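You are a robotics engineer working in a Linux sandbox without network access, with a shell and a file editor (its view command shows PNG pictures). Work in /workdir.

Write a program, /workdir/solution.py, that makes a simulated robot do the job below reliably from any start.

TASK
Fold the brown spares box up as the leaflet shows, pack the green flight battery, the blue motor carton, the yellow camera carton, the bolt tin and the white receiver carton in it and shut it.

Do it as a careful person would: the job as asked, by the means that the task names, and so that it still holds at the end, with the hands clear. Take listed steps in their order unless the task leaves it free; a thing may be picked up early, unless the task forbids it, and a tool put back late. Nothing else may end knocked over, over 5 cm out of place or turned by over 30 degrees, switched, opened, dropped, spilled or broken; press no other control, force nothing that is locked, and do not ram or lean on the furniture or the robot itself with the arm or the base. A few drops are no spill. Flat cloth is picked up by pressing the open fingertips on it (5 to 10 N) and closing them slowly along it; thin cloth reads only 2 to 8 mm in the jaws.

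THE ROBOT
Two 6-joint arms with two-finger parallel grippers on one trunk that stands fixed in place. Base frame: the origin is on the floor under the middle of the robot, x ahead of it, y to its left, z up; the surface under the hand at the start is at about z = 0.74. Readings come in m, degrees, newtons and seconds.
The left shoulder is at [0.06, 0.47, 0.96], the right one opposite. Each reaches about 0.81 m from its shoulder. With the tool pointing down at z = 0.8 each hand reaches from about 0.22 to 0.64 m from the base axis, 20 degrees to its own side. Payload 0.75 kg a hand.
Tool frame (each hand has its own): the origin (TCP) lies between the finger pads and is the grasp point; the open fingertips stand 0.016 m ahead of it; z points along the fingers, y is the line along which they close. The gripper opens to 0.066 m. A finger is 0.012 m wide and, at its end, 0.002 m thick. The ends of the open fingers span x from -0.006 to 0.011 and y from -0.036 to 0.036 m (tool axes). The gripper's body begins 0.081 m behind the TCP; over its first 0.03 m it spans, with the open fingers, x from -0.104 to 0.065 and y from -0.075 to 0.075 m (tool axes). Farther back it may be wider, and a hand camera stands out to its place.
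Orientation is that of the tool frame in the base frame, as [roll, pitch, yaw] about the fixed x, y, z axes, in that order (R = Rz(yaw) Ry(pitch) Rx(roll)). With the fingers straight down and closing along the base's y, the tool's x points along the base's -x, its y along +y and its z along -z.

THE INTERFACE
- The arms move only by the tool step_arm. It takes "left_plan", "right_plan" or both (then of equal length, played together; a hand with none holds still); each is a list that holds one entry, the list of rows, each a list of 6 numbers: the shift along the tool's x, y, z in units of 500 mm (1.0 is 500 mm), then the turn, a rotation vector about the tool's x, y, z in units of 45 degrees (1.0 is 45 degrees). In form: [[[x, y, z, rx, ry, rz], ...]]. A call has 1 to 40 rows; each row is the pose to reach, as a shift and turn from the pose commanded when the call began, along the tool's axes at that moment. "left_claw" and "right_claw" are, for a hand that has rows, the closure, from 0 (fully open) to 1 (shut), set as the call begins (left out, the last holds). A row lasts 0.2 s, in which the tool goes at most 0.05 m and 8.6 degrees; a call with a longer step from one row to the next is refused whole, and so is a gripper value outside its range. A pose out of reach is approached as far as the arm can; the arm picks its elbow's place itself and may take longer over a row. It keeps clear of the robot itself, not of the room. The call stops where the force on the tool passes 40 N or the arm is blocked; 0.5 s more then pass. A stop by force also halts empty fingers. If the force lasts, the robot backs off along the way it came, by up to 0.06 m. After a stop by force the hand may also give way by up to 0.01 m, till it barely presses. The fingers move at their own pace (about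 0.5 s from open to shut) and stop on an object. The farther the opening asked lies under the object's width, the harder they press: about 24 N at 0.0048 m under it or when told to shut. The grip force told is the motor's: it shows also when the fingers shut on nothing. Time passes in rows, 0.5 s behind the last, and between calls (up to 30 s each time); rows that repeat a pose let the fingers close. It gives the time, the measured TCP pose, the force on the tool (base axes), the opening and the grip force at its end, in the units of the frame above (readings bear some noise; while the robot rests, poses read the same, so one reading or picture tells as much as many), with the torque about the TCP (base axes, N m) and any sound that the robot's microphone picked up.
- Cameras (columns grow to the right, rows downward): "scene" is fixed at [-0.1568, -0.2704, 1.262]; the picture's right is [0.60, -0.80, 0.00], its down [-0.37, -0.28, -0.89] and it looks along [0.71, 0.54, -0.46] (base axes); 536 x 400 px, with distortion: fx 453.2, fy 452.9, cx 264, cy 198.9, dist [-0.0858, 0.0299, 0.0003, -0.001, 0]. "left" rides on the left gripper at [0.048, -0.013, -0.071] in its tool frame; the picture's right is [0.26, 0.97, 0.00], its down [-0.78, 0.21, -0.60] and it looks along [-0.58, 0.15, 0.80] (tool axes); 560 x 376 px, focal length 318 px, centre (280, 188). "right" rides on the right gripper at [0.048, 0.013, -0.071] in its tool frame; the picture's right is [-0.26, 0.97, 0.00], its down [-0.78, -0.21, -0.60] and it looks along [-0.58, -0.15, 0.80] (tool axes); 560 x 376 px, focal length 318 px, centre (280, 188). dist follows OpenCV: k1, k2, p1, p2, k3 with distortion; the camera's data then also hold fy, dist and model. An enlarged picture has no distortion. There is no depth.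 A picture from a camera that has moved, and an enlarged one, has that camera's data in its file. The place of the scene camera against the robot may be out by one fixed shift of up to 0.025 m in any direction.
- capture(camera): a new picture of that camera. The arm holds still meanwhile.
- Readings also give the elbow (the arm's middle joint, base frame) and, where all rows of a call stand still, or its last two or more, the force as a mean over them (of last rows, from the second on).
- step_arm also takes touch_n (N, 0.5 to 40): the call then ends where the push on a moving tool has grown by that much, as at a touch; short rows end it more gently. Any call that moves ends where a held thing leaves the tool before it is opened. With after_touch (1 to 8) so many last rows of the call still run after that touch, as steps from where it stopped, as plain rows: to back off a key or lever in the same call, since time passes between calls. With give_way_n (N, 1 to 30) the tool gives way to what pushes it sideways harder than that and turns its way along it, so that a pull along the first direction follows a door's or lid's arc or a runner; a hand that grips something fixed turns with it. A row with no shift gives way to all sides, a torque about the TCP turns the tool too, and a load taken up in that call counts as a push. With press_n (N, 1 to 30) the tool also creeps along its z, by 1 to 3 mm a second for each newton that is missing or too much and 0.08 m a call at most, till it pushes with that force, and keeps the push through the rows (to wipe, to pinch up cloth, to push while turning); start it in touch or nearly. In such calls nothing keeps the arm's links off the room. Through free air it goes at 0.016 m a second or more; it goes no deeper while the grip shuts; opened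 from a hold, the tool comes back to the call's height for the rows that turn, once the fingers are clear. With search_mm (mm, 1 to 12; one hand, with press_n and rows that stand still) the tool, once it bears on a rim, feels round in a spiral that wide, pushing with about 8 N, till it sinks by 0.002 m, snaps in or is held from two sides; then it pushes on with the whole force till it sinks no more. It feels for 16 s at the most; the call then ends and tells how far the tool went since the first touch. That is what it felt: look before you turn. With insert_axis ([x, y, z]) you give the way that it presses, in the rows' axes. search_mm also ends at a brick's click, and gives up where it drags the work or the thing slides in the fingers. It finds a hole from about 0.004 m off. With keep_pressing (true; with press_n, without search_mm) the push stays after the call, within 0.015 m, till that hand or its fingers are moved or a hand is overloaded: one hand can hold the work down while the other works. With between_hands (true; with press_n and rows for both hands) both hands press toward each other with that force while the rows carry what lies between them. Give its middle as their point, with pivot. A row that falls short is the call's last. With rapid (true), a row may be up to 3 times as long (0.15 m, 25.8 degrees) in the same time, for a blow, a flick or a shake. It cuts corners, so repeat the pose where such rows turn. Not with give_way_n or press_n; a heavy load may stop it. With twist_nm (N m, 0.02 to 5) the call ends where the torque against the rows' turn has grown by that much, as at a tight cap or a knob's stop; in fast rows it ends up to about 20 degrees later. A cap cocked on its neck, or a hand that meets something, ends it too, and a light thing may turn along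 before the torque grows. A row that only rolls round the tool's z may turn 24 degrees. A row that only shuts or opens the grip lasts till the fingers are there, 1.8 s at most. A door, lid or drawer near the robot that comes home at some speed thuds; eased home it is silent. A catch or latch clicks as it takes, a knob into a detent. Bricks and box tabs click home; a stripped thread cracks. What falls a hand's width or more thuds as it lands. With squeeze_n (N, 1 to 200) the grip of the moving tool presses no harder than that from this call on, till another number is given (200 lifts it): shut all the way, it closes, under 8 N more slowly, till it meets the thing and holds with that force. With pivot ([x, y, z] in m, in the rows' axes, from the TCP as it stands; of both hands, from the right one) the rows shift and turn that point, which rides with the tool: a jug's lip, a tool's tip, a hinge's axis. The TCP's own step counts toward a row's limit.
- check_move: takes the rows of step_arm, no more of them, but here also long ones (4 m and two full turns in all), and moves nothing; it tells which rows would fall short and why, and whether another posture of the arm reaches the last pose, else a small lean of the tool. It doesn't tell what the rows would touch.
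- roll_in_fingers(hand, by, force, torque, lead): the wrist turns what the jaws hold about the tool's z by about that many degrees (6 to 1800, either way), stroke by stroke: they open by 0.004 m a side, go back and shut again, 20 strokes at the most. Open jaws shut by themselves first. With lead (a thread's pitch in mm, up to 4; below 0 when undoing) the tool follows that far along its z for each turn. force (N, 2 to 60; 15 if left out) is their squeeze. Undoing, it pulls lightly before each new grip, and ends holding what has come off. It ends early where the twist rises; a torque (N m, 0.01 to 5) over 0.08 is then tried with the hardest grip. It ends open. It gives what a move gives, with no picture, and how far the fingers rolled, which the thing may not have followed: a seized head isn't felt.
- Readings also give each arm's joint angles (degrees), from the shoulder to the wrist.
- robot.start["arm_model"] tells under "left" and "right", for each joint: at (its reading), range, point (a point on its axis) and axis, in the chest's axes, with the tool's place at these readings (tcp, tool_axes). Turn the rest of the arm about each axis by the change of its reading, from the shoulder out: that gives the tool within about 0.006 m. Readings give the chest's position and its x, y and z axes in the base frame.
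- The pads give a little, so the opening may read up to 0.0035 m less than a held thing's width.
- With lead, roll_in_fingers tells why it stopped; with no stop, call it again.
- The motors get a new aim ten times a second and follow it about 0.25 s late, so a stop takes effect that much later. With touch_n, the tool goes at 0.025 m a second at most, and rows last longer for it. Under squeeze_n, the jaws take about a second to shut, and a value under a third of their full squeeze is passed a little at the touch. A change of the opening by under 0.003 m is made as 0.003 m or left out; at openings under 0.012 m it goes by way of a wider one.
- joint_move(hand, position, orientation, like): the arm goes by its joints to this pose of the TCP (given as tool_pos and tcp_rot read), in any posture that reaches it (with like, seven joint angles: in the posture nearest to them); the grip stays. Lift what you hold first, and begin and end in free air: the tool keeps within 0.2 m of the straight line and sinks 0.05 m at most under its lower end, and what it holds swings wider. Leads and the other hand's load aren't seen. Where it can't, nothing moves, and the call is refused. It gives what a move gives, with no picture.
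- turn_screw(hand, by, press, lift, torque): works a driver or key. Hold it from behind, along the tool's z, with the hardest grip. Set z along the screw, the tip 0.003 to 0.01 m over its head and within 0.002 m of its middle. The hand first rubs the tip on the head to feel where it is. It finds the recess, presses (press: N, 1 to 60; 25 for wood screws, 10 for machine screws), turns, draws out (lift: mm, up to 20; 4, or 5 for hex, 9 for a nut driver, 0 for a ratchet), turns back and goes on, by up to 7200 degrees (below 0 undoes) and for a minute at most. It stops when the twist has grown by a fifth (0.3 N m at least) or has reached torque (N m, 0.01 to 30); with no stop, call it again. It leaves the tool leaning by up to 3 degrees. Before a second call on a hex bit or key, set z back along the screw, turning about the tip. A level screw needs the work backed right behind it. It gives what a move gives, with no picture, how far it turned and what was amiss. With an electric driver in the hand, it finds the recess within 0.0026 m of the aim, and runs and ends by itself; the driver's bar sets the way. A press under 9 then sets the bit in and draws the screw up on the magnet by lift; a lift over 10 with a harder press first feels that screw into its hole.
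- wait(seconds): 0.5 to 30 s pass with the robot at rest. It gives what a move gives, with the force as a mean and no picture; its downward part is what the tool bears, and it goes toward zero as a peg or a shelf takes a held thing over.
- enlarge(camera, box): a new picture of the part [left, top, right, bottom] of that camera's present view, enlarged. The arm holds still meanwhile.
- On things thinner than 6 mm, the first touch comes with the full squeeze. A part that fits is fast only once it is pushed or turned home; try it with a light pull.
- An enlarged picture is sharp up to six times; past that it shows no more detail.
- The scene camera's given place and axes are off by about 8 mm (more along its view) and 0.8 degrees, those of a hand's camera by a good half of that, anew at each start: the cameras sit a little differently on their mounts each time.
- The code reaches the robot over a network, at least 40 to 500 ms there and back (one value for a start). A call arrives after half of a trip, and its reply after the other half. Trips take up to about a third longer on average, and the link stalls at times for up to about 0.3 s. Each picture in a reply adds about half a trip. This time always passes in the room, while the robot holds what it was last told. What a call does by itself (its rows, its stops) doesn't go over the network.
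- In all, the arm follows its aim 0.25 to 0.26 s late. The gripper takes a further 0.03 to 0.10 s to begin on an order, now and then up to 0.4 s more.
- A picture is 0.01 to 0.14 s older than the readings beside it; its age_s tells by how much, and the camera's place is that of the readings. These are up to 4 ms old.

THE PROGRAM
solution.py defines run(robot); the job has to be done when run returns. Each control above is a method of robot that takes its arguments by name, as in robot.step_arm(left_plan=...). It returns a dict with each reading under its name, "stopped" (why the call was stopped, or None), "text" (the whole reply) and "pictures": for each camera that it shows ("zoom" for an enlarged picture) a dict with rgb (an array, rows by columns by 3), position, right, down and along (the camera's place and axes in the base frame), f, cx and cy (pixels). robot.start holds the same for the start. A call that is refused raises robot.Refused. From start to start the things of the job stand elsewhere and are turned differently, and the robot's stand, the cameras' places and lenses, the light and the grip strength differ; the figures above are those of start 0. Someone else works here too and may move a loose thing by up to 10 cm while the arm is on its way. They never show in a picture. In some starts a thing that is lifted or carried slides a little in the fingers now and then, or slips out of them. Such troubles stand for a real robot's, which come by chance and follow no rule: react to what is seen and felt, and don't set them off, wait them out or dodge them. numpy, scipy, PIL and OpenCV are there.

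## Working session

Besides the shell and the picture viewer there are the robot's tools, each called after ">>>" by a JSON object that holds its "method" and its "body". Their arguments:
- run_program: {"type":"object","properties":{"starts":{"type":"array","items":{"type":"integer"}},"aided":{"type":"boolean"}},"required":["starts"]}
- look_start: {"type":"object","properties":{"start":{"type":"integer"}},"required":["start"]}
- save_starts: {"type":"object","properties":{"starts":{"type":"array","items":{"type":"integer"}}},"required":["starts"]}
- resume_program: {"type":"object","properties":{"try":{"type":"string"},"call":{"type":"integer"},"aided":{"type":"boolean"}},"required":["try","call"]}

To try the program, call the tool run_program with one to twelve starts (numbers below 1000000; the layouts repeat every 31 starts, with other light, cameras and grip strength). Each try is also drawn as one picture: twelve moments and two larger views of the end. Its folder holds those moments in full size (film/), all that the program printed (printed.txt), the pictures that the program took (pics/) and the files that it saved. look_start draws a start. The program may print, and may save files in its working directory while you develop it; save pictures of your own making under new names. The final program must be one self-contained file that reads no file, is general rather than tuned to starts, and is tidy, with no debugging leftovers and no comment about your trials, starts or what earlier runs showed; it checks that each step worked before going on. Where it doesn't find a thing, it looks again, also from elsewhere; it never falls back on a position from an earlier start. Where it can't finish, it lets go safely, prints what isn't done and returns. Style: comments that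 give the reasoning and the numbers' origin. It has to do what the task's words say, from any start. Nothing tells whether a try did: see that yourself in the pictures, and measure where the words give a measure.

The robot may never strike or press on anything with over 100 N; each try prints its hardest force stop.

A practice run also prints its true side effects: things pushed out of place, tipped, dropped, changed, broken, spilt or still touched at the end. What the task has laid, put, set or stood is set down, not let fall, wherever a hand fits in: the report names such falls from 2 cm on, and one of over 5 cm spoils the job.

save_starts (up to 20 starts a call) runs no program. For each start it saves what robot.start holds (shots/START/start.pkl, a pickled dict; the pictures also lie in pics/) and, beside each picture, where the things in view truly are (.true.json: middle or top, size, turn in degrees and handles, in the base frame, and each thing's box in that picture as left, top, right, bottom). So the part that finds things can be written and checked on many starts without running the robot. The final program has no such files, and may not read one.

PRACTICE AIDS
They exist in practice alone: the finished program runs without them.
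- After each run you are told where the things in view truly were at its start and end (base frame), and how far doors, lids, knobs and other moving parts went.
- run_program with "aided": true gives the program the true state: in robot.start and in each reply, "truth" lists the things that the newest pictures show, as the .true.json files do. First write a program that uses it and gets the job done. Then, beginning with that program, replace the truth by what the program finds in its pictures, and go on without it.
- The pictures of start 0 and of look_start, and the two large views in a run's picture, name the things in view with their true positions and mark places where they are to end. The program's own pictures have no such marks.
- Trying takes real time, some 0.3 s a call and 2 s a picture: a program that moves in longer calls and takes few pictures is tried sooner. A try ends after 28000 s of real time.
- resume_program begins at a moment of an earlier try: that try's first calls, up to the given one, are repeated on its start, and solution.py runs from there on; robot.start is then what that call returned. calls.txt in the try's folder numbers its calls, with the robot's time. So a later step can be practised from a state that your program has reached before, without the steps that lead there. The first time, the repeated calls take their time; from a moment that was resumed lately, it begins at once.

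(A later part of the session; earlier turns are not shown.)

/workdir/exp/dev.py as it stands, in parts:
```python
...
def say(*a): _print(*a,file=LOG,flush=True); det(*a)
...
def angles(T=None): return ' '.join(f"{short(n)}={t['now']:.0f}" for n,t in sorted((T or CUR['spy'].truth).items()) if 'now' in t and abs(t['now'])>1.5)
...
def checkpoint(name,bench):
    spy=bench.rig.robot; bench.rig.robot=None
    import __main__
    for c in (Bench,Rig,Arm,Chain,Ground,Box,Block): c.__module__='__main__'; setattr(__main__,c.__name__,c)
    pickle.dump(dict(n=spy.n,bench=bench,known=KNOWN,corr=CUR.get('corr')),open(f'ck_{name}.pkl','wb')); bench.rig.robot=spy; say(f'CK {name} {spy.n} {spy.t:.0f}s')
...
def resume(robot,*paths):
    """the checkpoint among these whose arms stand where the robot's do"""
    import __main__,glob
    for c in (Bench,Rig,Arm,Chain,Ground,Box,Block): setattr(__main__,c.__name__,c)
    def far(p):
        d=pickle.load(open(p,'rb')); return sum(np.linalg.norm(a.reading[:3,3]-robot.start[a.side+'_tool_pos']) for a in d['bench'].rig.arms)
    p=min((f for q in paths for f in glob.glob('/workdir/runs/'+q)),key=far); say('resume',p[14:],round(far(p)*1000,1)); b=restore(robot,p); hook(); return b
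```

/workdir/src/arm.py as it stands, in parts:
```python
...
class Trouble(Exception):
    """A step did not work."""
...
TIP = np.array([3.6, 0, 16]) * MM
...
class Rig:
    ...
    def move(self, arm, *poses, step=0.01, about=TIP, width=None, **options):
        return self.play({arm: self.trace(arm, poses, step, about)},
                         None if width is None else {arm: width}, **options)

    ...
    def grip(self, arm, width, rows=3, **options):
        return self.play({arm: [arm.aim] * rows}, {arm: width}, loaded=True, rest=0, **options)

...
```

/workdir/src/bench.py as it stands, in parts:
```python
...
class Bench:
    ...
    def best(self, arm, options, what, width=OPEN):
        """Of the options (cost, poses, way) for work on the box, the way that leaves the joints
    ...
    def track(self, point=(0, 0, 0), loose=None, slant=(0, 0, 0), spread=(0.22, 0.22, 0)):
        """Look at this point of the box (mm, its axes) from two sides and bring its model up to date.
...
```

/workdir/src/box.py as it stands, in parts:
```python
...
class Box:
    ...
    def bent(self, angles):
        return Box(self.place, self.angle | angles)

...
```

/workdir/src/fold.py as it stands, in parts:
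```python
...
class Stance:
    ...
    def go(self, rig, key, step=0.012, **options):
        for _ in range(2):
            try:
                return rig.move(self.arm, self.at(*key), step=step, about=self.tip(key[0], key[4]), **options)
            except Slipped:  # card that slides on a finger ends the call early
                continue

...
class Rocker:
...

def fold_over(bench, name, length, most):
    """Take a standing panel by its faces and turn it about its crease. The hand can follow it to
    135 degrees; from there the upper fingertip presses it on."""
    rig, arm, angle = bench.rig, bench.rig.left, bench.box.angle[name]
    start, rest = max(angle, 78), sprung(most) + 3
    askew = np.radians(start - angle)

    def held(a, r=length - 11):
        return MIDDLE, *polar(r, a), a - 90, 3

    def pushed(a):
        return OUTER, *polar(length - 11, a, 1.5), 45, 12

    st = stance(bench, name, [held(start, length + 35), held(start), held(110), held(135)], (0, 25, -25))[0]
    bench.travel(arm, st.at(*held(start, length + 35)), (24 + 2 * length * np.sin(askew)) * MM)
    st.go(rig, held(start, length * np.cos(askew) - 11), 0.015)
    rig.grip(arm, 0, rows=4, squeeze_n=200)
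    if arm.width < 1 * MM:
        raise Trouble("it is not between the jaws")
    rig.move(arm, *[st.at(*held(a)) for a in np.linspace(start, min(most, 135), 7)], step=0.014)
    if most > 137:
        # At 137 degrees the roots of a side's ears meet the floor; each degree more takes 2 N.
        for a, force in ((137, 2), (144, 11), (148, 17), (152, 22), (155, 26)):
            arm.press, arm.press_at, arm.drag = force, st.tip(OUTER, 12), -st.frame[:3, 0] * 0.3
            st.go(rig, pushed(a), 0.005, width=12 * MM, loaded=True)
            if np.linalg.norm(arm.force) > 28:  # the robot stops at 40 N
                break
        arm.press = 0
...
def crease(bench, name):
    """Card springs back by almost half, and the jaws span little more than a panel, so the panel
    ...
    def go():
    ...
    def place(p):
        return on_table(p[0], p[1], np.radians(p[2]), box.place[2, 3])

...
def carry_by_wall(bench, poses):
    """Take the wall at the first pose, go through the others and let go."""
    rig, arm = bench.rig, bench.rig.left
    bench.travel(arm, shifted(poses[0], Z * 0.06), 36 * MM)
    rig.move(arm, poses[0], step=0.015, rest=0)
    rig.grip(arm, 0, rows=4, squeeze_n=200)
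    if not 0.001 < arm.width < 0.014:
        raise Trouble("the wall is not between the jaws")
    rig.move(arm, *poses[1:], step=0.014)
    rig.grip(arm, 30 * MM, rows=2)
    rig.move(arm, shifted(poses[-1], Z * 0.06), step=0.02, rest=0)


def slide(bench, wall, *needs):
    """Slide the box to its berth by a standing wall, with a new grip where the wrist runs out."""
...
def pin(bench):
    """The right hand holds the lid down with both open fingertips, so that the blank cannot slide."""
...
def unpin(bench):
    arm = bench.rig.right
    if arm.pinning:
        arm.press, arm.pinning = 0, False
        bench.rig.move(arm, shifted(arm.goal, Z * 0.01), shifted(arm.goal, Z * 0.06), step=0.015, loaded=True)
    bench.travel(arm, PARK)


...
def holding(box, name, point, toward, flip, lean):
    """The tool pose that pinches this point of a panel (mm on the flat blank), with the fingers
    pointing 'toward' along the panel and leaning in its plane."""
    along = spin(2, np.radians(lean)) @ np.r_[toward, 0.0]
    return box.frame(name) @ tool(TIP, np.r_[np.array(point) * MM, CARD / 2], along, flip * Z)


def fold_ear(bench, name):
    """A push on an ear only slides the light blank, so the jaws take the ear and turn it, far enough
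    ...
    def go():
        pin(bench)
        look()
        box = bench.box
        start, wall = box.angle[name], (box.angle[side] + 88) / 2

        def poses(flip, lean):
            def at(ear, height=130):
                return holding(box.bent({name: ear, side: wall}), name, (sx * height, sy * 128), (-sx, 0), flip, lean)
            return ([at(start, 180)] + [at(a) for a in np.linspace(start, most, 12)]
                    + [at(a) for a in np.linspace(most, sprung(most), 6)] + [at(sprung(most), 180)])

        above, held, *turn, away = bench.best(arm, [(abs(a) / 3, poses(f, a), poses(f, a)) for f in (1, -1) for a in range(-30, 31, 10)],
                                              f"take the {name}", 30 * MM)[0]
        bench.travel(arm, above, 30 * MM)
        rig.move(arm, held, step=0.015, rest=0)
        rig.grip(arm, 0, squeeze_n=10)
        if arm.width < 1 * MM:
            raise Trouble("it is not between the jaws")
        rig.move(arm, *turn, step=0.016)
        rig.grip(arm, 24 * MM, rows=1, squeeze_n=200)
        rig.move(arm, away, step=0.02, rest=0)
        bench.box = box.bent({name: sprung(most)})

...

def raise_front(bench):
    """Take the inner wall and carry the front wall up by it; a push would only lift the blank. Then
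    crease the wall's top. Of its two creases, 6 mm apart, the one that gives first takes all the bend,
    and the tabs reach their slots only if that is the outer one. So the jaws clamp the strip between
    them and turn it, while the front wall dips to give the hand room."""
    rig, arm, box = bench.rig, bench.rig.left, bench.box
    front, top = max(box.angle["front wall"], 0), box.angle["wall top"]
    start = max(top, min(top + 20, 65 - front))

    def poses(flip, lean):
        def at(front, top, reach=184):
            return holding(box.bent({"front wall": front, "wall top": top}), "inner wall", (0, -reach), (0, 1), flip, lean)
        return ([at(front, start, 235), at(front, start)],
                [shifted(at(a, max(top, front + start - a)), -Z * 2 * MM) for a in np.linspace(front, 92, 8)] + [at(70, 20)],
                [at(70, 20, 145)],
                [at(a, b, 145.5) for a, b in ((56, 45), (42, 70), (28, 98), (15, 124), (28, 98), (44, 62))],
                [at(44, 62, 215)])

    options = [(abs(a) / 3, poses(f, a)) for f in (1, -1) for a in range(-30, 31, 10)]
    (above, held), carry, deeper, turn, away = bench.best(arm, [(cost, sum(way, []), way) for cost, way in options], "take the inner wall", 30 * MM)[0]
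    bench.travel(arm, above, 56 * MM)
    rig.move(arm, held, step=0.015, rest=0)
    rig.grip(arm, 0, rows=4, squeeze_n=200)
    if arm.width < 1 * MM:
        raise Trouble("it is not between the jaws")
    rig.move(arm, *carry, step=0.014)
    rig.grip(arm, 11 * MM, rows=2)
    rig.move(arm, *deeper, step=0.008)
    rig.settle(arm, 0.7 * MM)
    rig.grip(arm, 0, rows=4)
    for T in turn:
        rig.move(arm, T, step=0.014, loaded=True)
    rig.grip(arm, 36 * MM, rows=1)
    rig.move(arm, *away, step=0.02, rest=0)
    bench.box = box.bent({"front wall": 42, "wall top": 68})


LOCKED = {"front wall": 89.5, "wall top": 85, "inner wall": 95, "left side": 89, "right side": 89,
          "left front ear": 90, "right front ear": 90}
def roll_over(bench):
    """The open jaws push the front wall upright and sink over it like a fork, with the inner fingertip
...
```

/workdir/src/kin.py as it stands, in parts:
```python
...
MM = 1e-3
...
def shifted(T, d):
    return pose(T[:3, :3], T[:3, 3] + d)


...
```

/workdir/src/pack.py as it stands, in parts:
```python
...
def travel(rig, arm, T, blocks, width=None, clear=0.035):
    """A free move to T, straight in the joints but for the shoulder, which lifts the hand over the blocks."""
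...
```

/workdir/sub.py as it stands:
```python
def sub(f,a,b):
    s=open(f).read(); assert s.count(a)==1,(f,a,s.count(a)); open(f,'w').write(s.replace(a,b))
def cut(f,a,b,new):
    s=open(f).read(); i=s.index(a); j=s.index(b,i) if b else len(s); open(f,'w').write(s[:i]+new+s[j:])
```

View /workdir/m0.png

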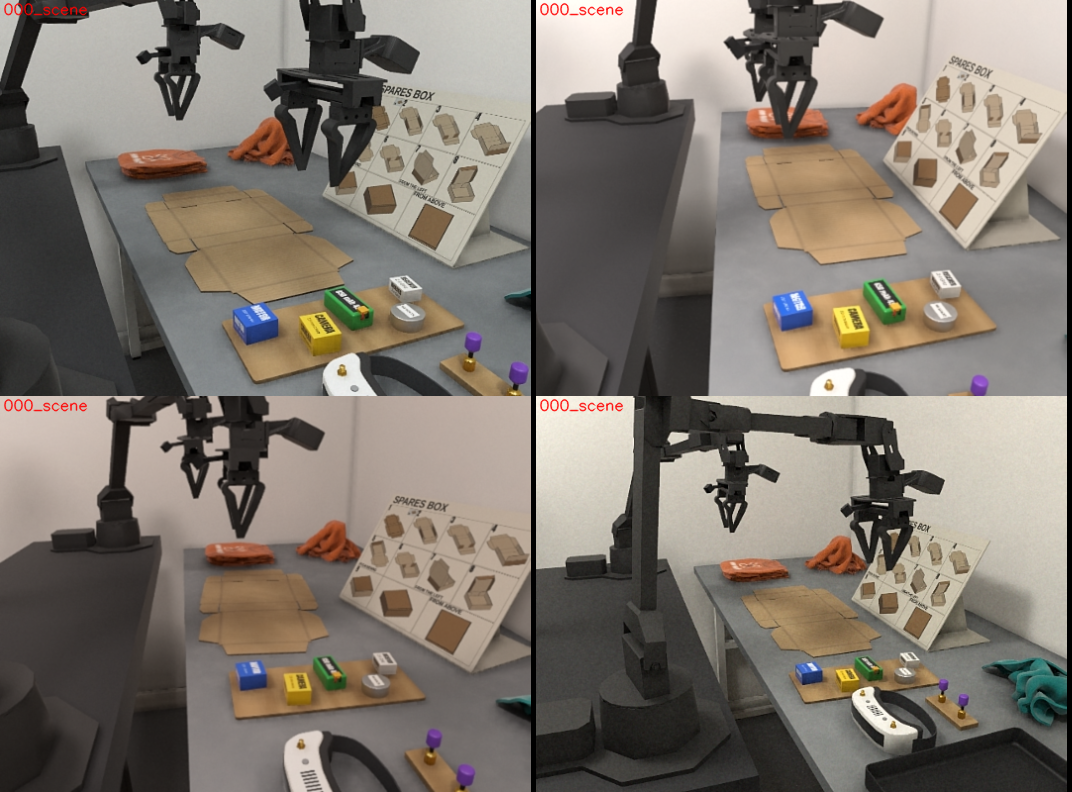

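```bash
cd /workdir; python3 - <<'E'
from sub import *
f='src/fold.py'
cut(f,"def raise_front(bench):","LOCKED = {",'''def raise_front(bench):
    """Crease the front wall and its top with the inner wall as a handle; a push would only lift the blank.
    The top has two creases 6 mm apart, and the tabs reach their slots only if the outer one has been
    bent square. A push along the front wall puts more of the load on that one."""
    rig, arm, box = bench.rig, bench.rig.left, bench.box
    front, top = max(box.angle["front wall"], 0), box.angle["wall top"]
    start = max(top, min(top + 22, 65 - front))

    def poses(flip, lean):
        def at(front, top, reach=160):
            return holding(box.bent({"front wall": front, "wall top": top}), "inner wall", (0, -reach), (0, 1), flip, lean)
        return ([at(front, start, 235), at(front, start, 184)],
                [shifted(at(a, max(top, front + start - a), 184), -Z * 2 * MM) for a in np.linspace(front, 68, 6)] + [at(34, top, 184)],
                [at(34, top + 3)],
                [at(a, b) for a, b in dip],
                [at(4, 105), at(10, 76), at(40, 70), at(66, 62), at(92, 56), at(68, 66), at(44, 76)],
                [at(44, 76, 225)])

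    dip = (32, 60), (24, 90), (12, 116), (3, 136)
    options = [(abs(a) / 4, poses(f, a)) for f in (1, -1) for a in range(-30, 31, 10)]
    (above, held), lift, deeper, turn, carry, away = bench.best(arm, [(cost, sum(way, []), way) for cost, way in options],
                                                                "take the inner wall", 30 * MM)[0]
    bench.travel(arm, above, 58 * MM)
    take_panel(rig, held)
    rig.move(arm, *lift, step=0.014)
    rig.grip(arm, 44 * MM, rows=2)
    take_panel(rig, *deeper)
    for T, (a, _) in zip(turn, dip):
        arm.press, arm.press_at, arm.drag = 6 * np.sin(np.radians(a)), TIP, box.place[:3, 1] / np.tan(np.radians(a))
        rig.move(arm, T, step=0.014, loaded=True)
    arm.press = 0
    rig.move(arm, *carry, step=0.014, loaded=True)
    rig.grip(arm, 36 * MM, rows=1)
    rig.move(arm, *away, step=0.02, rest=0)
    bench.box = box.bent({"front wall": 42, "wall top": 76})


''')
sub(f,'''def fold_over(bench, name, length, most):''','''def take_panel(rig, T, squeeze=200):
    """The left hand goes the last bit to a panel and shuts on it."""
    rig.move(rig.left, T, step=0.015, rest=0)
    rig.grip(rig.left, 0, rows=4, squeeze_n=squeeze)
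    if not 1 * MM < rig.left.width < 14 * MM:
        raise Trouble("the card is not between the jaws")


def fold_over(bench, name, length, most):''')
sub(f,'''    st.go(rig, held(start, length * np.cos(askew) - 11), 0.015)
    rig.grip(arm, 0, rows=4, squeeze_n=200)
    if arm.width < 1 * MM:
        raise Trouble("it is not between the jaws")
''','''    take_panel(rig, st.at(*held(start, length * np.cos(askew) - 11)))
''')
sub(f,'''    rig.move(arm, poses[0], step=0.015, rest=0)
    rig.grip(arm, 0, rows=4, squeeze_n=200)
    if not 0.001 < arm.width < 0.014:
        raise Trouble("the wall is not between the jaws")
''','''    take_panel(rig, poses[0])
''')
sub(f,'''        rig.move(arm, held, step=0.015, rest=0)
        rig.grip(arm, 0, squeeze_n=10)
        if arm.width < 1 * MM:
            raise Trouble("it is not between the jaws")
''','''        take_panel(rig, held, 10)
''')
E
cat > exp/e47.py <<'E'
from dev import *
@guarded
def run(robot):
    bench=resume(robot,'079_*/ck_i.pkl')
    pin(bench); raise_front(bench); bench.track((0,-70,0),{'front wall':(0,100),'wall top':(30,110)}); checkpoint('u',bench)
    ok=roll_over(bench); say(ok,angles()); bench.track((0,-70,0),{'front wall':(30,100)});  checkpoint('f',bench)
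    if not ok: return
    for n in ('left back ear','right back ear'): fold_ear(bench,n)
    unpin(bench); checkpoint('b',bench)
    for n in ('right lid wing','left lid wing','lid flap'):
        slide(bench,'front wall',.42,[(-60,-140),(60,-140),(-155,245),(155,245),(0,385)],n); crease(bench,n)
    checkpoint('w',bench)
E
./b exp/e47.py; cat src/pack.py src/shut.py
```

```text
from fold import *
# ---------------------------------------------------------------- packing

def hand_points(width):
    """Points on the hand's skin (tool axes), about 7 mm apart on the fingers."""
    points = []
    for d in range(0, 85, 7):
        inner, outer = width / MM / 2 + 0.095 * d, width / MM / 2 + min(1.3 + 0.43 * d, 30)
        xs = np.linspace(max(-1.4 - 0.35 * d, -28), 8.6 + 0.2 * d, 2 + d // 14)
        points += [(x, k * y, 16 - d) for x in xs for y in (inner, outer) for k in (-1, 1)]
    for xs, half, z in (((-22, 0, 22), 77, -74), ((48, 65), 35, -62), ((-104, -80, -55), 25, -94)):  # rail, cameras
        points += [(x, y, z - dz) for x in xs for y in np.linspace(-half, half, 9) for dz in (0, 30)]
    return np.array(points) * MM


class Block:
    """Something box-shaped that stands on its 'place'."""

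    def __init__(self, place, size):
        self.place, self.size = place, np.array(size, float)

    def distance(self, points):
        d = np.abs(apply(inv(self.place), points) - self.size * Z / 2) - self.size / 2
        return np.linalg.norm(np.maximum(d, 0), axis=-1) + np.minimum(d.max(-1), 0)


def panel_blocks(box):
    blocks = []
    for name, panel in PANELS.items():
        low, high = panel.outline.min(0), panel.outline.max(0)
        blocks.append(Block(box.frame(name) @ pose(p=np.r_[(low + high) / 2, 0]), np.r_[high - low, CARD]))
    return blocks


def room(T, width, blocks, table):
    """How far the hand keeps from the blocks, and all but its tips from the table."""
    points = apply(T, hand_points(width))
    return min([b.distance(points).min() for b in blocks] + [points[24:, 2].min() - table])


# Length, width and height (mm) as the pictures show them, and the place in the box: two rows that
# leave room for the open fingers, the wings and the flap.
GOODS = {
    "green flight battery": ((75, 34, 29), (-32, -37)),
    "blue motor carton": ((44, 44, 27), (46, -33)),
    "yellow camera carton": ((50, 36, 26), (-54, 40)),
    "bolt tin": ((45, 45, 20), (6, 36)),
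    "white receiver carton": ((42, 30, 20), (59, 38)),
}


class Grip:
    """Jaws on a thing: 'turn' 0 closes across its width, and 'lean' tips the hand about the jaws' line."""

    def __init__(self, size, turn, lean):
        R = spin(2, np.radians(turn))
        self.width = size[0] if turn % 180 == 90 else size[1]
        self.pose = tool(TIP, Z * max(size[2] - 17 * MM, 7 * MM), R @ spin(1, np.radians(lean)) @ -Z, R @ Y)
        self.lean, self.turn = lean, turn


def grips(size, is_round=False):
    turns = range(0, 360, 30) if is_round else range(0, 360, 90 if size[0] < 53 * MM else 180)
    return [Grip(size, turn, lean) for turn in turns for lean in (0, 10, -10, 20, -20, 30, -30, 40, -40)]


def grip_ease(arm, grip, place, blocks, table, spare):
    T = place @ grip.pose
    score = min(ease(arm, [T, shifted(T, Z * 0.05)]), 10)
    if score > -5:
        score += min(room(T, grip.width + spare, blocks, table) / MM, 6) * 3
    return score - abs(grip.lean) / 5


def travel(rig, arm, T, blocks, width=None, clear=0.035):
    """A free move to T, straight in the joints but for the shoulder, which lifts the hand over the blocks."""
    q0, q1 = arm.aim, arm.solve(T)
    if q1 is None:
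        raise Trouble(f"the {arm.side} hand does not reach {T[:3, 3].round(3)}")
    t = np.linspace(0, 1, 25)[:, None]
    bump = np.minimum(1, 6 * np.minimum(t, 1 - t))
    for lift in np.radians(range(0, 45, 4)):
        path = q0 + t * (q1 - q0) - bump * lift * np.eye(6)[1]
        rooms = np.array([room(arm.true(q), OPEN, blocks, 0) for q in path])
        if np.all(rooms > np.minimum(clear, np.minimum(rooms[0] + 0.1 * t[:, 0], rooms[-1] + 0.1 * (1 - t[:, 0])) - 0.004)):
            break
    rows = []
    for a, b in zip(path[[0, 4, 20]], path[[4, 20, 24]]):
        n = int(max(np.divide(gap(arm.true(a), arm.true(b)), (0.032, 7)))) + 1
        rows += [a + (b - a) * (k + 1) / n for k in range(n)]
    rig.play({arm: rows}, None if width is None else {arm: width})


def pick(rig, arm, grip, place, blocks):
    T = place @ grip.pose
    over = shifted(T, Z * 0.05)
    travel(rig, arm, over, blocks, width=min(grip.width + 22 * MM, OPEN))
    rig.move(arm, shifted(T, Z * 0.03), T, step=0.02)
    rig.grip(arm, 0, rows=4, squeeze_n=14)
    rig.move(arm, over, step=0.02, rest=0)


def put(rig, arm, grip, place, blocks, rise):
    T = place @ grip.pose
    over = shifted(T, Z * rise)
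    travel(rig, arm, over, blocks, clear=0.055)
    rig.move(arm, shifted(T, Z * 0.008), step=0.02)
    rig.move(arm, shifted(T, -Z * 0.001), step=0.005)
    rig.grip(arm, grip.width + 12 * MM, rows=2, squeeze_n=200)
    rig.move(arm, over, step=0.025, rest=0)
from pack import *
# ---------------------------------------------------------------- shutting

def on_lid(box, st, wall, lid, along, flap=0.0):
    """The point of the outer face that lies 'along' mm beyond the flap's crease, as the stance counts."""
    frame = box.bent({"back wall": wall, "lid": lid, "lid flap": flap}).frame("lid flap" if along > 0 else "lid")
    return apply(inv(st.frame) @ frame, np.array([0, 315.5 + along, 0]) * MM)[::2] / MM


def sweep_keys(box, st):
    wall, lid = box.angle["back wall"], box.angle["lid"]
    keys = []
    for a in np.linspace(wall, 90 - lid, 6):
        roll = 12 * (90 - lid - a) / (90 - lid - wall)
        x, z = on_lid(box, st, a, lid, 0)
        keys.append((st.INNER, x + 22 * np.sin(np.radians(roll)), z - 22 * np.cos(np.radians(roll)), roll, 66))
    keys += [(st.INNER, *on_lid(box, st, 90, a, -19), roll, 66) for a, roll in ((10, 0), (20, 5), (30, 10), (40, 15), (50, 20), (57, 22))]
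    keys += [(st.INNER, *on_lid(box, st, 90, 59, -40), 8, 66)]
    first = keys[0]
    return [(st.INNER, first[1] - 30, first[2] + 90, 12, 66), (st.INNER, first[1] - 22, first[2], 12, 66)] + keys


def tuck_keys(box, st):
    keys = []
    for wall, lid, flap, a, b in ((89, 61, 68, 40, 36), (88, 64, 80, 40, 35), (87, 67, 92, 39, 34), (86, 70, 104, 38, 33), (85, 74, 112, 38, 32),
                                  (85, 78, 110, 38, 31), (85, 81, 107, 38, 30), (85, 84, 104, 38, 29)):
        rear, front = on_lid(box, st, wall, lid, -a), on_lid(box, st, wall, lid, b, flap)
        dx, dz = front - rear
        keys.append((st.INNER, *rear, np.degrees(np.arctan2(dz, dx)), min(np.hypot(dx, dz), 66)))
    return keys
```

>>> {"method": "resume_program", "body": {"try": "079_start24", "call": 297, "aided": true}}

```text
start 24: the program ran to its end; ended at 686 s after 66 calls; force stops 0; side effects: spares box lid is still touched; spares box flap is still touched; picture: runs/080_start24/film.png
truly, at the start (base frame, m): brown spares box middle [0.415, 0.201, 0.741], turned 169.0 degrees; green flight battery middle [0.404, -0.264, 0.76], turned 88.0 degrees; brown spares box inside top [0.415, 0.199, 0.743], turned 169.0 degrees; blue motor carton middle [0.533, -0.286, 0.759], turned 89.0 degrees; yellow camera carton middle [0.471, -0.231, 0.759], turned 80.0 degrees; bolt tin middle [0.346, -0.213, 0.756], turned 85.0 degrees; white receiver carton middle [0.297, -0.273, 0.756], turned 79.0 degrees; picking board middle [0.419, -0.253, 0.743], turned 85.0 degrees; brown spares box lid flap middle [0.353, -0.13, 0.741], turned to 0.0 degrees (shut 90.0, open 0.0); brown spares box back wall middle [0.393, 0.085, 0.741], turned to -0.0 degrees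 (shut 90.0, open 0.0); brown spares box right back ear middle [0.274, 0.108, 0.741], turned to 0.0 degrees (shut 90.0, open 0.0); brown spares box left lid wing middle [0.482, -0.048, 0.741], turned to 0.0 degrees (shut 90.0, open 0.0); brown spares box lid middle [0.373, -0.025, 0.741], turned to 0.0 degrees (shut 90.0, open 0.0); brown spares box right side middle [0.295, 0.223, 0.741], turned to 0.0 degrees (shut 90.0, open 0.0); brown spares box right lid wing middle [0.262, -0.007, 0.741], turned to 0.0 degrees (shut 90.0, open 0.0); brown spares box left back ear middle [0.513, 0.064, 0.741], turned to 0.0 degrees (shut 90.0, open 0.0)
truly, at the end (base frame, m): brown spares box middle [0.404, 0.241, 0.741], turned -179.0 degrees; green flight battery middle [0.404, -0.264, 0.76], turned 88.0 degrees; brown spares box inside top [0.404, 0.239, 0.743], turned -179.0 degrees; blue motor carton middle [0.533, -0.286, 0.759], turned 89.0 degrees; yellow camera carton middle [0.471, -0.231, 0.759], turned 80.0 degrees; bolt tin middle [0.346, -0.213, 0.756], turned 85.0 degrees; white receiver carton middle [0.297, -0.273, 0.756], turned 79.0 degrees; brown spares box lid flap middle [0.407, -0.096, 0.741], turned to -0.1 degrees (shut 90.0, open 0.0); brown spares box lid middle [0.406, 0.011, 0.741], turned to -0.0 degrees (shut 90.0, open 0.0); brown spares box left lid wing middle [0.518, 0.009, 0.742], turned to 0.2 degrees (shut 90.0, open 0.0); brown spares box right lid wing middle [0.294, 0.007, 0.742], turned to 0.3 degrees (shut 90.0, open 0.0); picking board middle [0.419, -0.253, 0.743], turned 85.0 degrees; brown spares box inner wall middle [0.403, 0.341, 0.798], turned to 73.4 degrees (shut 90.0, open 0.0); brown spares box right side middle [0.304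, 0.24, 0.767], turned to 82.1 degrees (shut 90.0, open 0.0); brown spares box right front ear middle [0.332, 0.333, 0.771], turned to 81.2 degrees (shut 90.0, open 0.0); brown spares box wall top middle [0.403, 0.364, 0.785], turned to 33.2 degrees (shut 90.0, open 0.0)
truly, parts that move: brown spares box lid flap turns from 90 (shut) to 0 (open) degrees: 0 at the start, -0.1 to 3.3 on the way, -0.1 at the end; brown spares box back wall turns from 90 (shut) to 0 (open) degrees: -0 at the start, -0 to -0 on the way, -0 at the end; brown spares box right back ear turns from 90 (shut) to 0 (open) degrees: 0 at the start, 0 to 0 on the way, 0 at the end; brown spares box left lid wing turns from 90 (shut) to 0 (open) degrees: 0 at the start, 0 to 0.2 on the way, 0.2 at the end; brown spares box lid turns from 90 (shut) to 0 (open) degrees: 0 at the start, -0.9 to 1.6 on the way, -0 at the end; brown spares box right side turns from 90 (shut) to 0 (open) degrees: 0 at the start, 0 to 88 on the way, 82.1 at the end; brown spares box right lid wing turns from 90 (shut) to 0 (open) degrees: 0 at the start, 0 to 0.4 on the way, 0.3 at the end; brown spares box left back ear turns from 90 (shut) to 0 (open) degrees: 0 at the start, 0 to 0 on the way, 0 at the end
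```

```bash
cd /workdir; cat runs/080_start24/log.txt | cut -c1-140; ./dt2 080 24 | sed -E 's/ L?R?FE=[0-9]+//g' | cut -c1-125 | head -48
```

```text
resume 079_start24/ck_i.pkl 0.7
  315 608s fit 0.94 e 0,-1,-0.5 @405,245,180 FW 28/39? WT 75/10?
CK u 315 608s
False FW=52 IW=73 LFE=82 LS=83 RFE=81 WT=33
  363 686s fit 0.72*6 e 4,-5,-1.4 @398,250,180 FW 54/52?
CK f 363 686s
resume 079_start24/ck_i.pkl 0.7
 299 578s l take_panel (-190.3 17.9) (-143.5 51.6) w=57.7 g=0 F=[-1 -1 4] | IW=28 WT=8
 300 580s l grip<take_panel (-167.1 33.1) (-165.5 34.2) w=1.9 g=25 F=[-2 1 2] | FW=4 IW=36 WT=12
 301 583s l raise_front (-152 69.3) (-150.3 70.) w=1.9 g=25 F=[-2 1 2] | FW=30 IW=25 L=2 WT=8
 302 585s l grip<raise_front (-172.1 60.4) (-131.4 78.2) w=44.4 g=0 F=[-1 -1 4] | FW=26 IW=25 WT=8
 303 586s l take_panel (-161.9 39.4) (-120.4 55.2) w=44.4 g=0 F=[-2 -0 4] | FW=26 IW=25 WT=8
 304 588s l grip<take_panel (-145.3 45.1) (-143.5 45.7) w=1.9 g=25 F=[-2 -4 6] | FW=33 IW=28 WT=10
 305 589s l raise_front (-139.8 45.5) (-137.9 45.4) w=1.9 g=25 F=[10 -12 9] | FW=31 IW=46 WT=16
 306 591s l raise_front (-136.7 39.9) (-135 39.1) w=1.9 g=25 F=[10 -14 9] | FW=25 IW=68 WT=22
 307 592s l raise_front (-137.3 27.8) (-135.9 26.6) w=1.9 g=25 F=[8 -16 9] | FW=14 IW=94 WT=22
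 308 594s l raise_front (-136.4 18.4) (-135.2 17.) w=1.9 g=25 F=[10 -18 9] | FW=6 IW=113 WT=22
 309 599s l raise_front (-123.1 56.6) (-121.4 55.7) w=1.9 g=25 F=[-9 3 -3] | FW=47 IW=63 WT=11
 310 600s l grip<raise_front (-136.5 64.1) (-105.5 46.1) w=35.9 g=0 F=[-8 4 -4] | FW=39 IW=58 WT=10
 315 608s fit 0.94 e 0,-1,-0.5
CK u 315 608s
 317 613s l go (-186.4 37.4) (-148.6 67.2) w=48.1 g=0 F=[-1 -1 4] | FW=39 IW=58 WT=10
 318 617s l go (-94.3 38.7) (-56 68.5) w=48.5 g=1 F=[4 -5 1] | FW=88 IW=66 LS=78 RS=77 WT=11
 319 618s l go (-94.2 36.6) (-54.3 62.8) w=47.7 g=0 F=[1 -4 -5] | FW=89 IW=74 LS=78 RS=78 WT=11
 320 620s l go (-92.8 36.3) (-53 57.6) w=45.1 g=0 F=[1 -4 -1] | FW=91 IW=79 LS=78 RS=78 WT=11
 321 621s l go (-93.6 36.4) (-52.8 55.7) w=45.1 g=0 F=[3 -3 1] | FW=91 IW=82 LS=79 RS=79 WT=12
 322 622s l go (-94.4 32.6) (-55 55.3) w=45.5 g=1 F=[-0 -0 5] | FW=89 IW=83 LS=79 RS=79 WT=13
 323 624s l go (-93.5 34.3) (-51.7 51.5) w=45.1 g=1 F=[3 -3 1] | FW=91 IW=87 LS=80 RS=80 WT=13
 324 626s l go (-94.2 31.) (-53.7 51.6) w=45.5 g=1 F=[-2 1 5] | FW=89 IW=88 LS=80 RS=80 WT=14
 STOP 325 row 4 (left hand): the held thing left the tool; the commanded pose is now the 
 325 628s l go (-93.3 33.2) (-53.5 48.1) w=42.5 g=0 F=[1 -0 -0] | FW=91 IW=93 LS=80 RS=80 WT=13
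 327 630s l go (-93.4 30.9) (-52.6 42.9) w=42.5 g=1 F=[8 -3 12] | FW=91 IW=97 LS=81 RS=81 WT=15
 328 631s l go (-94 27.5) (-54.3 42.8) w=42.5 g=1 F=[-4 2 6] | FW=89 IW=98 LS=82 RS=82 WT=16
 STOP 329 row 4 (left hand): the held thing left the tool; the commanded pose is now the 
 329 633s l go (-93.7 28.1) (-58 37.8) w=37.0 g=3 F=[-0 0 6] | FW=89 IW=106 LS=82 RS=82 WT=18
 331 636s l go (-92.8 26.2) (-53.9 33.5) w=39.6 g=2 F=[5 -4 9] | FW=90 IW=108 LS=83 RS=83 WT=18
 STOP 332 row 4 (left hand): the held thing left the tool; the commanded pose is now the 
 332 638s l go (-92 24.6) (-56.9 27.2) w=35.2 g=4 F=[4 -1 1] | FW=90 IW=112 LS=84 RS=84 WT=24
 STOP 334 row 1 (left hand): the held thing left the tool; the commanded pose is now the 
 334 640s l go (-92.5 24.3) (-58.2 26.8) w=34.4 g=2 F=[4 -3 -1] | FW=90 IW=114 LS=85 RS=85 WT=23
 336 642s l go (-92.6 22.1) (-58.6 27.5) w=34.4 g=2 F=[-10 3 -2] | FW=89 IW=115 LS=85 RS=85 WT=21
 STOP 337 row 4 (left hand): the held thing left the tool; the commanded pose is now the 
 337 644s l go (-92.6 21.9) (-61.2 23.9) w=31.4 g=4 F=[-4 1 1] | FW=90 IW=120 LS=86 RS=86 WT=23
 339 646s l go (-92.5 16.3) (-62.2 16.4) w=30.3 g=2 F=[5 -1 6] | FW=90 IW=124 LS=86 RS=86 WT=26
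 340 648s l go (-92.9 7.) (-65.1 5.6) w=27.8 g=4 F=[7 -2 6] | FW=90 IW=125 LS=87 RS=87 WT=28
 341 649s l go (-92.7 3.) (-74.2 3.) w=18.5 g=20 F=[-8 6 -8] | FW=90 IW=125 LS=87 LF=2 RS=87 WT=40
 342 651s l go (-92.1 3.2) (-83.7 4.) w=8.5 g=25 F=[-9 7 -7] | FW=90 IW=122 LS=88 LF=3 RS=88 WT=58
 343 653s l go (-92.8 3.9) (-84.7 3.4) w=8.1 g=25 F=[7 -2 2] | FW=90 IW=120 LS=88 RS=88 WT=60
 344 655s l go (-94.3 2.6) (-80.6 2.6) w=13.7 g=1 F=[-4 6 -7] | FW=90 IW=120 LS=88 RS=88 WT=55
 345 656s l go (-92.6 2.8) (-84.5 2.8) w=8.1 g=25 F=[-8 5 -1] | FW=90 IW=121 LS=88 RS=88 WT=58
 346 658s l go (-92.2 2.7) (-83.8 3.6) w=8.5 g=25 F=[-12 8 -2] | FW=90 IW=121 LS=88 LF=3 RS=88 WT=59
 347 660s l go (-91.9 5.1) (-83.8 4.6) w=8.1 g=25 F=[8 -1 3] | FW=90 IW=119 LS=88 RS=88 WT=60
 348 662s l go (-93.6 3.7) (-79.9 3.6) w=13.7 g=1 F=[-9 6 -6] | FW=90 IW=120 LS=88 RS=88 WT=55
 349 663s l go (-91.7 3.7) (-83.6 3.7) w=8.1 g=25 F=[-8 6 2] | FW=90 IW=121 LS=88 RS=88 WT=58
```

```bash
cd /workdir
python3 - <<'E'
from sub import *
f='src/fold.py'
sub(f,"dip = (32, 60), (24, 90), (12, 116), (3, 136)","dip = (44, 50, 18), (45, 78, 18), (44, 102, 16), (24, 120, 13), (5, 135, 11)  # front wall, top, newtons")
sub(f,"[at(a, b) for a, b in dip]","[at(a, b) for a, b, _ in dip]")
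sub(f,"for T, (a, _) in zip(turn, dip):","for T, (a, _, force) in zip(turn, dip):")
sub(f,"= 6 * np.sin(np.radians(a))","= force * np.sin(np.radians(a))")
sub(f,"[at(34, top, 184)]","[at(30, top, 184)]")
sub(f,"[at(34, top + 3)]","[at(30, top + 3)]")
E
./b exp/e47.py
```

```text
(no output)
```

>>> {"method": "resume_program", "body": {"try": "079_start24", "call": 297, "aided": true}}

```text
start 24: the program ran to its end; ended at 1062 s after 272 calls; force stops 0; side effects: none; picture: runs/081_start24/film.png
truly, at the start (base frame, m): brown spares box middle [0.415, 0.201, 0.741], turned 169.0 degrees; green flight battery middle [0.404, -0.264, 0.76], turned 88.0 degrees; brown spares box inside top [0.415, 0.199, 0.743], turned 169.0 degrees; blue motor carton middle [0.533, -0.286, 0.759], turned 89.0 degrees; yellow camera carton middle [0.471, -0.231, 0.759], turned 80.0 degrees; bolt tin middle [0.346, -0.213, 0.756], turned 85.0 degrees; white receiver carton middle [0.297, -0.273, 0.756], turned 79.0 degrees; picking board middle [0.419, -0.253, 0.743], turned 85.0 degrees; brown spares box lid flap middle [0.353, -0.13, 0.741], turned to 0.0 degrees (shut 90.0, open 0.0); brown spares box back wall middle [0.393, 0.085, 0.741], turned to -0.0 degrees (shut 90.0, open 0.0); brown spares box right back ear middle [0.274, 0.108, 0.741], turned to 0.0 degrees (shut 90.0, open 0.0); brown spares box left lid wing middle [0.482, -0.048, 0.741], turned to 0.0 degrees (shut 90.0, open 0.0); brown spares box lid middle [0.373, -0.025, 0.741], turned to 0.0 degrees (shut 90.0, open 0.0); brown spares box right side middle [0.295, 0.223, 0.741], turned to 0.0 degrees (shut 90.0, open 0.0); brown spares box right lid wing middle [0.262,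 -0.007, 0.741], turned to 0.0 degrees (shut 90.0, open 0.0); brown spares box left back ear middle [0.513, 0.064, 0.741], turned to 0.0 degrees (shut 90.0, open 0.0)
truly, at the end (base frame, m): brown spares box middle [0.413, 0.338, 0.742], turned 174.0 degrees; green flight battery middle [0.404, -0.264, 0.76], turned 88.0 degrees; brown spares box inside top [0.413, 0.336, 0.743], turned 174.0 degrees; blue motor carton middle [0.533, -0.286, 0.759], turned 89.0 degrees; yellow camera carton middle [0.471, -0.231, 0.759], turned 80.0 degrees; bolt tin middle [0.346, -0.213, 0.756], turned 85.0 degrees; white receiver carton middle [0.297, -0.273, 0.756], turned 79.0 degrees; brown spares box left lid wing middle [0.487, 0.097, 0.76], turned to 69.7 degrees (shut 90.0, open 0.0); brown spares box lid middle [0.389, 0.11, 0.741], turned to 0.0 degrees (shut 90.0, open 0.0); brown spares box lid flap middle [0.38, 0.018, 0.762], turned to 72.3 degrees (shut 90.0, open 0.0); brown spares box left back ear middle [0.472, 0.237, 0.768], turned to 77.3 degrees (shut 90.0, open 0.0); brown spares box right lid wing middle [0.29, 0.117, 0.76], turned to 68.7 degrees (shut 90.0, open 0.0); brown spares box back wall middle [0.401, 0.221, 0.742], turned to -0.0 degrees (shut 90.0, open 0.0); brown spares box right back ear middle [0.335, 0.252, 0.767], turned to 79.1 degrees (shut 90.0, open 0.0); brown spares box left side middle [0.509, 0.328, 0.767], turned to 88.8 degrees (shut 90.0, open 0.0); brown spares box right side middle [0.316, 0.348, 0.767], turned to 89.5 degrees (shut 90.0, open 0.0)
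truly, parts that move: brown spares box lid flap turns from 90 (shut) to 0 (open) degrees: 0 at the start, -0.1 to 135.4 on the way, 72.3 at the end; brown spares box back wall turns from 90 (shut) to 0 (open) degrees: -0 at the start, -1.6 to 0.1 on the way, -0 at the end; brown spares box right back ear turns from 90 (shut) to 0 (open) degrees: 0 at the start, -5.8 to 130.7 on the way, 79.1 at the end; brown spares box left lid wing turns from 90 (shut) to 0 (open) degrees: 0 at the start, -0.1 to 129.2 on the way, 69.7 at the end; brown spares box lid turns from 90 (shut) to 0 (open) degrees: 0 at the start, -0.1 to 2 on the way, 0 at the end; brown spares box right side turns from 90 (shut) to 0 (open) degrees: 0 at the start, 0 to 90 on the way, 89.5 at the end; brown spares box right lid wing turns from 90 (shut) to 0 (open) degrees: 0 at the start, -0.1 to 129.7 on the way, 68.7 at the end; brown spares box left back ear turns from 90 (shut) to 0 (open) degrees: 0 at the start, -7.3 to 130.8 on the way, 77.3 at the end
```

```bash
cd /workdir; cat runs/081_start24/log.txt | cut -c1-140; ./dt2 081 24 | sed -E 's/ L?R?FE=[0-9]+//g' | cut -c1-125 | head -42 | tail -36
```

```text
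resume 079_start24/ck_i.pkl 0.5
  316 610s fit 0.96 e -0,-1,-0.5 @405,244,180 FW 33/37? WT 77/50?
CK u 316 610s
   TXT 338 heard: click, click
True FW=90 IW=100 LFE=90 LS=89 RFE=90 WT=79
  346 662s fit 1.30 e 1,-3,-0.5 @403,246,180 FW 91/90?
CK f 346 662s
  350 666s fit 0.92 e -1,-2,-0.4 @405,245,180 LS 90/89 LBE -7/-7
  361 694s fit 0.98 e -1,-1,-0.4 @405,246,180 LS 90/89 LBE 90/78
  365 700s fit 0.96 e -2,1,-0.6 @406,244,180 RS 89/89 RBE -5/-6
  376 729s fit 0.98 e -0,-1,-1.0 @406,245,179 RS 91/90 RBE 78/80
CK b 379 736s
  389 758s fit 0.94 e 1,-1,-0.9 @419,341,178
  393 764s fit 0.91 e -1,-0,-0.7 @421,340,178
  best work at the right lid wing -9 1 0 -25
  414 795s fit 0.83*6 e -2,-1,-0.8 @423,338,178 RLW 26/23
  best work at the right lid wing -9 1 0 -25
  433 829s fit 0.89 e -2,-1,-0.8 @425,336,178 RLW 69/69
  443 851s fit 0.88 e 1,-1,-0.2 @411,341,172
  447 859s fit 1.00 e -1,-1,-0.0 @413,340,172
  best work at the left lid wing -6 1 0 25
  471 895s fit 0.94 e -3,1,-0.4 @409,343,171 LLW 16/16
  best work at the left lid wing -4 1 0 25
  485 918s fit 0.97 e -3,1,-0.9 @408,344,170 LLW 39/40
  best work at the left lid wing -3 1 0 25
  502 946s fit 1.03 e -3,1,-0.2 @407,345,170 LLW 69/70
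  512 971s fit 0.94 e 1,-0,-0.4 @407,341,174
  516 977s fit 0.99 e -1,0,-0.3 @409,340,174
  best work at the lid flap -1 -1 0 -25
  538 1009s fit 0.98 e -1,-1,-0.4 @410,343,174 LF 19/21
  best work at the lid flap 0 -1 0 -25
  552 1032s fit 0.95 e -2,-1,-0.4 @411,344,174 LF 43/43
  best work at the lid flap 0 -1 0 -25
  569 1061s fit 0.95 e -1,-1,-0.4 @412,343,174 LF 72/72
CK w 569 1061s
 304 588s l grip<take_panel (-144.9 42.6) (-143.1 43.4) w=1.9 g=25 F=[-2 -3 4] | FW=33 IW=25 WT=8
 305 590s l raise_front (-132.3 52.4) (-130.1 52.3) w=2.2 g=25 F=[5 -17 14] | FW=42 IW=39 WT=16
 306 592s l raise_front (-123.2 52.8) (-121.4 51.6) w=2.2 g=25 F=[7 -19 18] | FW=44 IW=55 WT=27
 307 594s l raise_front (-116.7 47.3) (-115.5 45.5) w=2.2 g=25 F=[7 -18 16] | FW=40 IW=42 LS=81 WT=67
 308 595s l raise_front (-125.1 35.6) (-123.9 34.) w=1.9 g=25 F=[-2 -8 14] | FW=24 IW=40 LS=83 WT=81
 309 596s l raise_front (-129.8 20.6) (-128.4 18.9) w=2.2 g=25 F=[-6 -6 -2] | FW=6 IW=38 LS=83 WT=99
 310 602s l raise_front (-121.7 54.4) (-120.1 53.4) w=1.9 g=25 F=[-10 5 -3] | FW=43 IW=26 WT=52
 311 603s l grip<raise_front (-135.7 61.8) (-104.5 43.8) w=35.9 g=0 F=[-8 5 -4] | FW=37 IW=26 WT=50
 316 610s fit 0.96 e -0,-1,-0.5
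CK u 316 610s
 318 616s l go (-186.4 39.2) (-148.4 68.7) w=48.1 g=0 F=[-2 -0 4] | FW=37 IW=26 WT=50
 319 619s l go (-94.8 38.6) (-56.5 68.4) w=48.5 g=1 F=[5 -6 1] | FW=88 IW=28 LS=79 RS=78 WT=46
 320 621s l go (-92.9 37.1) (-52.6 63.4) w=48.1 g=0 F=[-0 -2 -3] | FW=91 IW=34 LS=80 RS=79 WT=44
 321 622s l go (-91.9 38.3) (-51.9 60.) w=45.5 g=1 F=[2 -3 -0] | FW=92 IW=38 LS=81 RS=80 WT=44
 322 624s l go (-94.3 34.9) (-55.9 60.) w=45.9 g=2 F=[-2 -1 7] | FW=88 IW=37 LS=81 RS=80 WT=48
 323 626s l go (-92.8 35.7) (-52.1 55.1) w=45.1 g=0 F=[3 -4 2] | FW=92 IW=40 LS=83 RS=83 WT=49
 324 627s l go (-94.1 32.7) (-54.7 55.4) w=45.5 g=1 F=[-2 -1 6] | FW=88 IW=39 LS=83 RS=83 WT=54
 325 629s l go (-93.7 34.7) (-52.1 51.9) w=45.1 g=0 F=[2 -4 1] | FW=91 IW=41 LS=84 RS=85 WT=54
 326 630s l go (-94.4 30.9) (-53.5 51.8) w=45.9 g=2 F=[-2 0 7] | FW=88 IW=40 LS=84 RS=84 WT=58
 327 632s l go (-93.2 31.) (-52.6 42.7) w=42.2 g=0 F=[7 -3 3] | FW=90 IW=45 LS=86 RS=86 WT=66
 328 634s l go (-94.5 28.2) (-54.9 43.6) w=42.5 g=2 F=[-3 -0 6] | FW=87 IW=43 LS=86 RS=86 WT=69
 329 636s l go (-93.8 24.7) (-57 31.2) w=37.4 g=2 F=[8 -5 6] | FW=88 IW=46 LS=88 RS=88 WT=83
 330 637s l go (-93.9 20.4) (-59.2 23.) w=34.8 g=1 F=[8 -4 5] | FW=88 IW=51 LS=89 RS=89 WT=88
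 331 639s l go (-93.3 15.6) (-64.8 15.7) w=28.5 g=2 F=[6 -3 7] | FW=89 IW=56 LS=90 RS=90 WT=96
 STOP 332 row 3 (left hand): the held thing left the tool; the commanded pose is now the 
 332 640s l go (-93.6 8.1) (-66.2 7.1) w=27.4 g=3 F=[2 -2 -0] | FW=89 IW=63 LS=90 RS=90 WT=96
 STOP 334 row 2 (left hand): the held thing left the tool; the commanded pose is now the 
 334 643s l go (-93.8 7.1) (-66.8 5.9) w=27.0 g=3 F=[3 -2 0] | FW=89 IW=63 LS=90 RS=90 WT=96
 336 646s l go (-92.8 7.3) (-76.9 7.3) w=15.9 g=20 F=[-6 2 -0] | FW=89 IW=96 LS=88 RS=88 WT=75
 337 647s l go (-92.4 6.7) (-83.9 7.6) w=8.5 g=22 F=[-7 4 0] | FW=90 IW=109 LS=88 LF=2 RS=88 WT=71
 TXT 338 heard: click, click
 338 649s l go (-93.2 7.1) (-84.3 6.5) w=8.9 g=22 F=[10 -5 10] | FW=90 IW=101 LS=89 RS=89 WT=80
 339 651s l go (-95.1 4.2) (-82.5 4.1) w=12.6 g=0 F=[-9 4 -6] | FW=90 IW=100 LS=89 RS=89 WT=79
 340 652s l grip<roll_over (-104.1 4.1) (-74.5 4.) w=29.6 g=0 F=[-8 2 -5] | FW=90 IW=100 LS=89 RS=89 WT=79
 341 654s l go (-104.1 89.4) (-74.5 89.4) w=29.6 g=0 F=[0 0 -8] | FW=90 IW=100 LS=89 WT=79
True FW=90 IW=100 LS=89 WT=79
```

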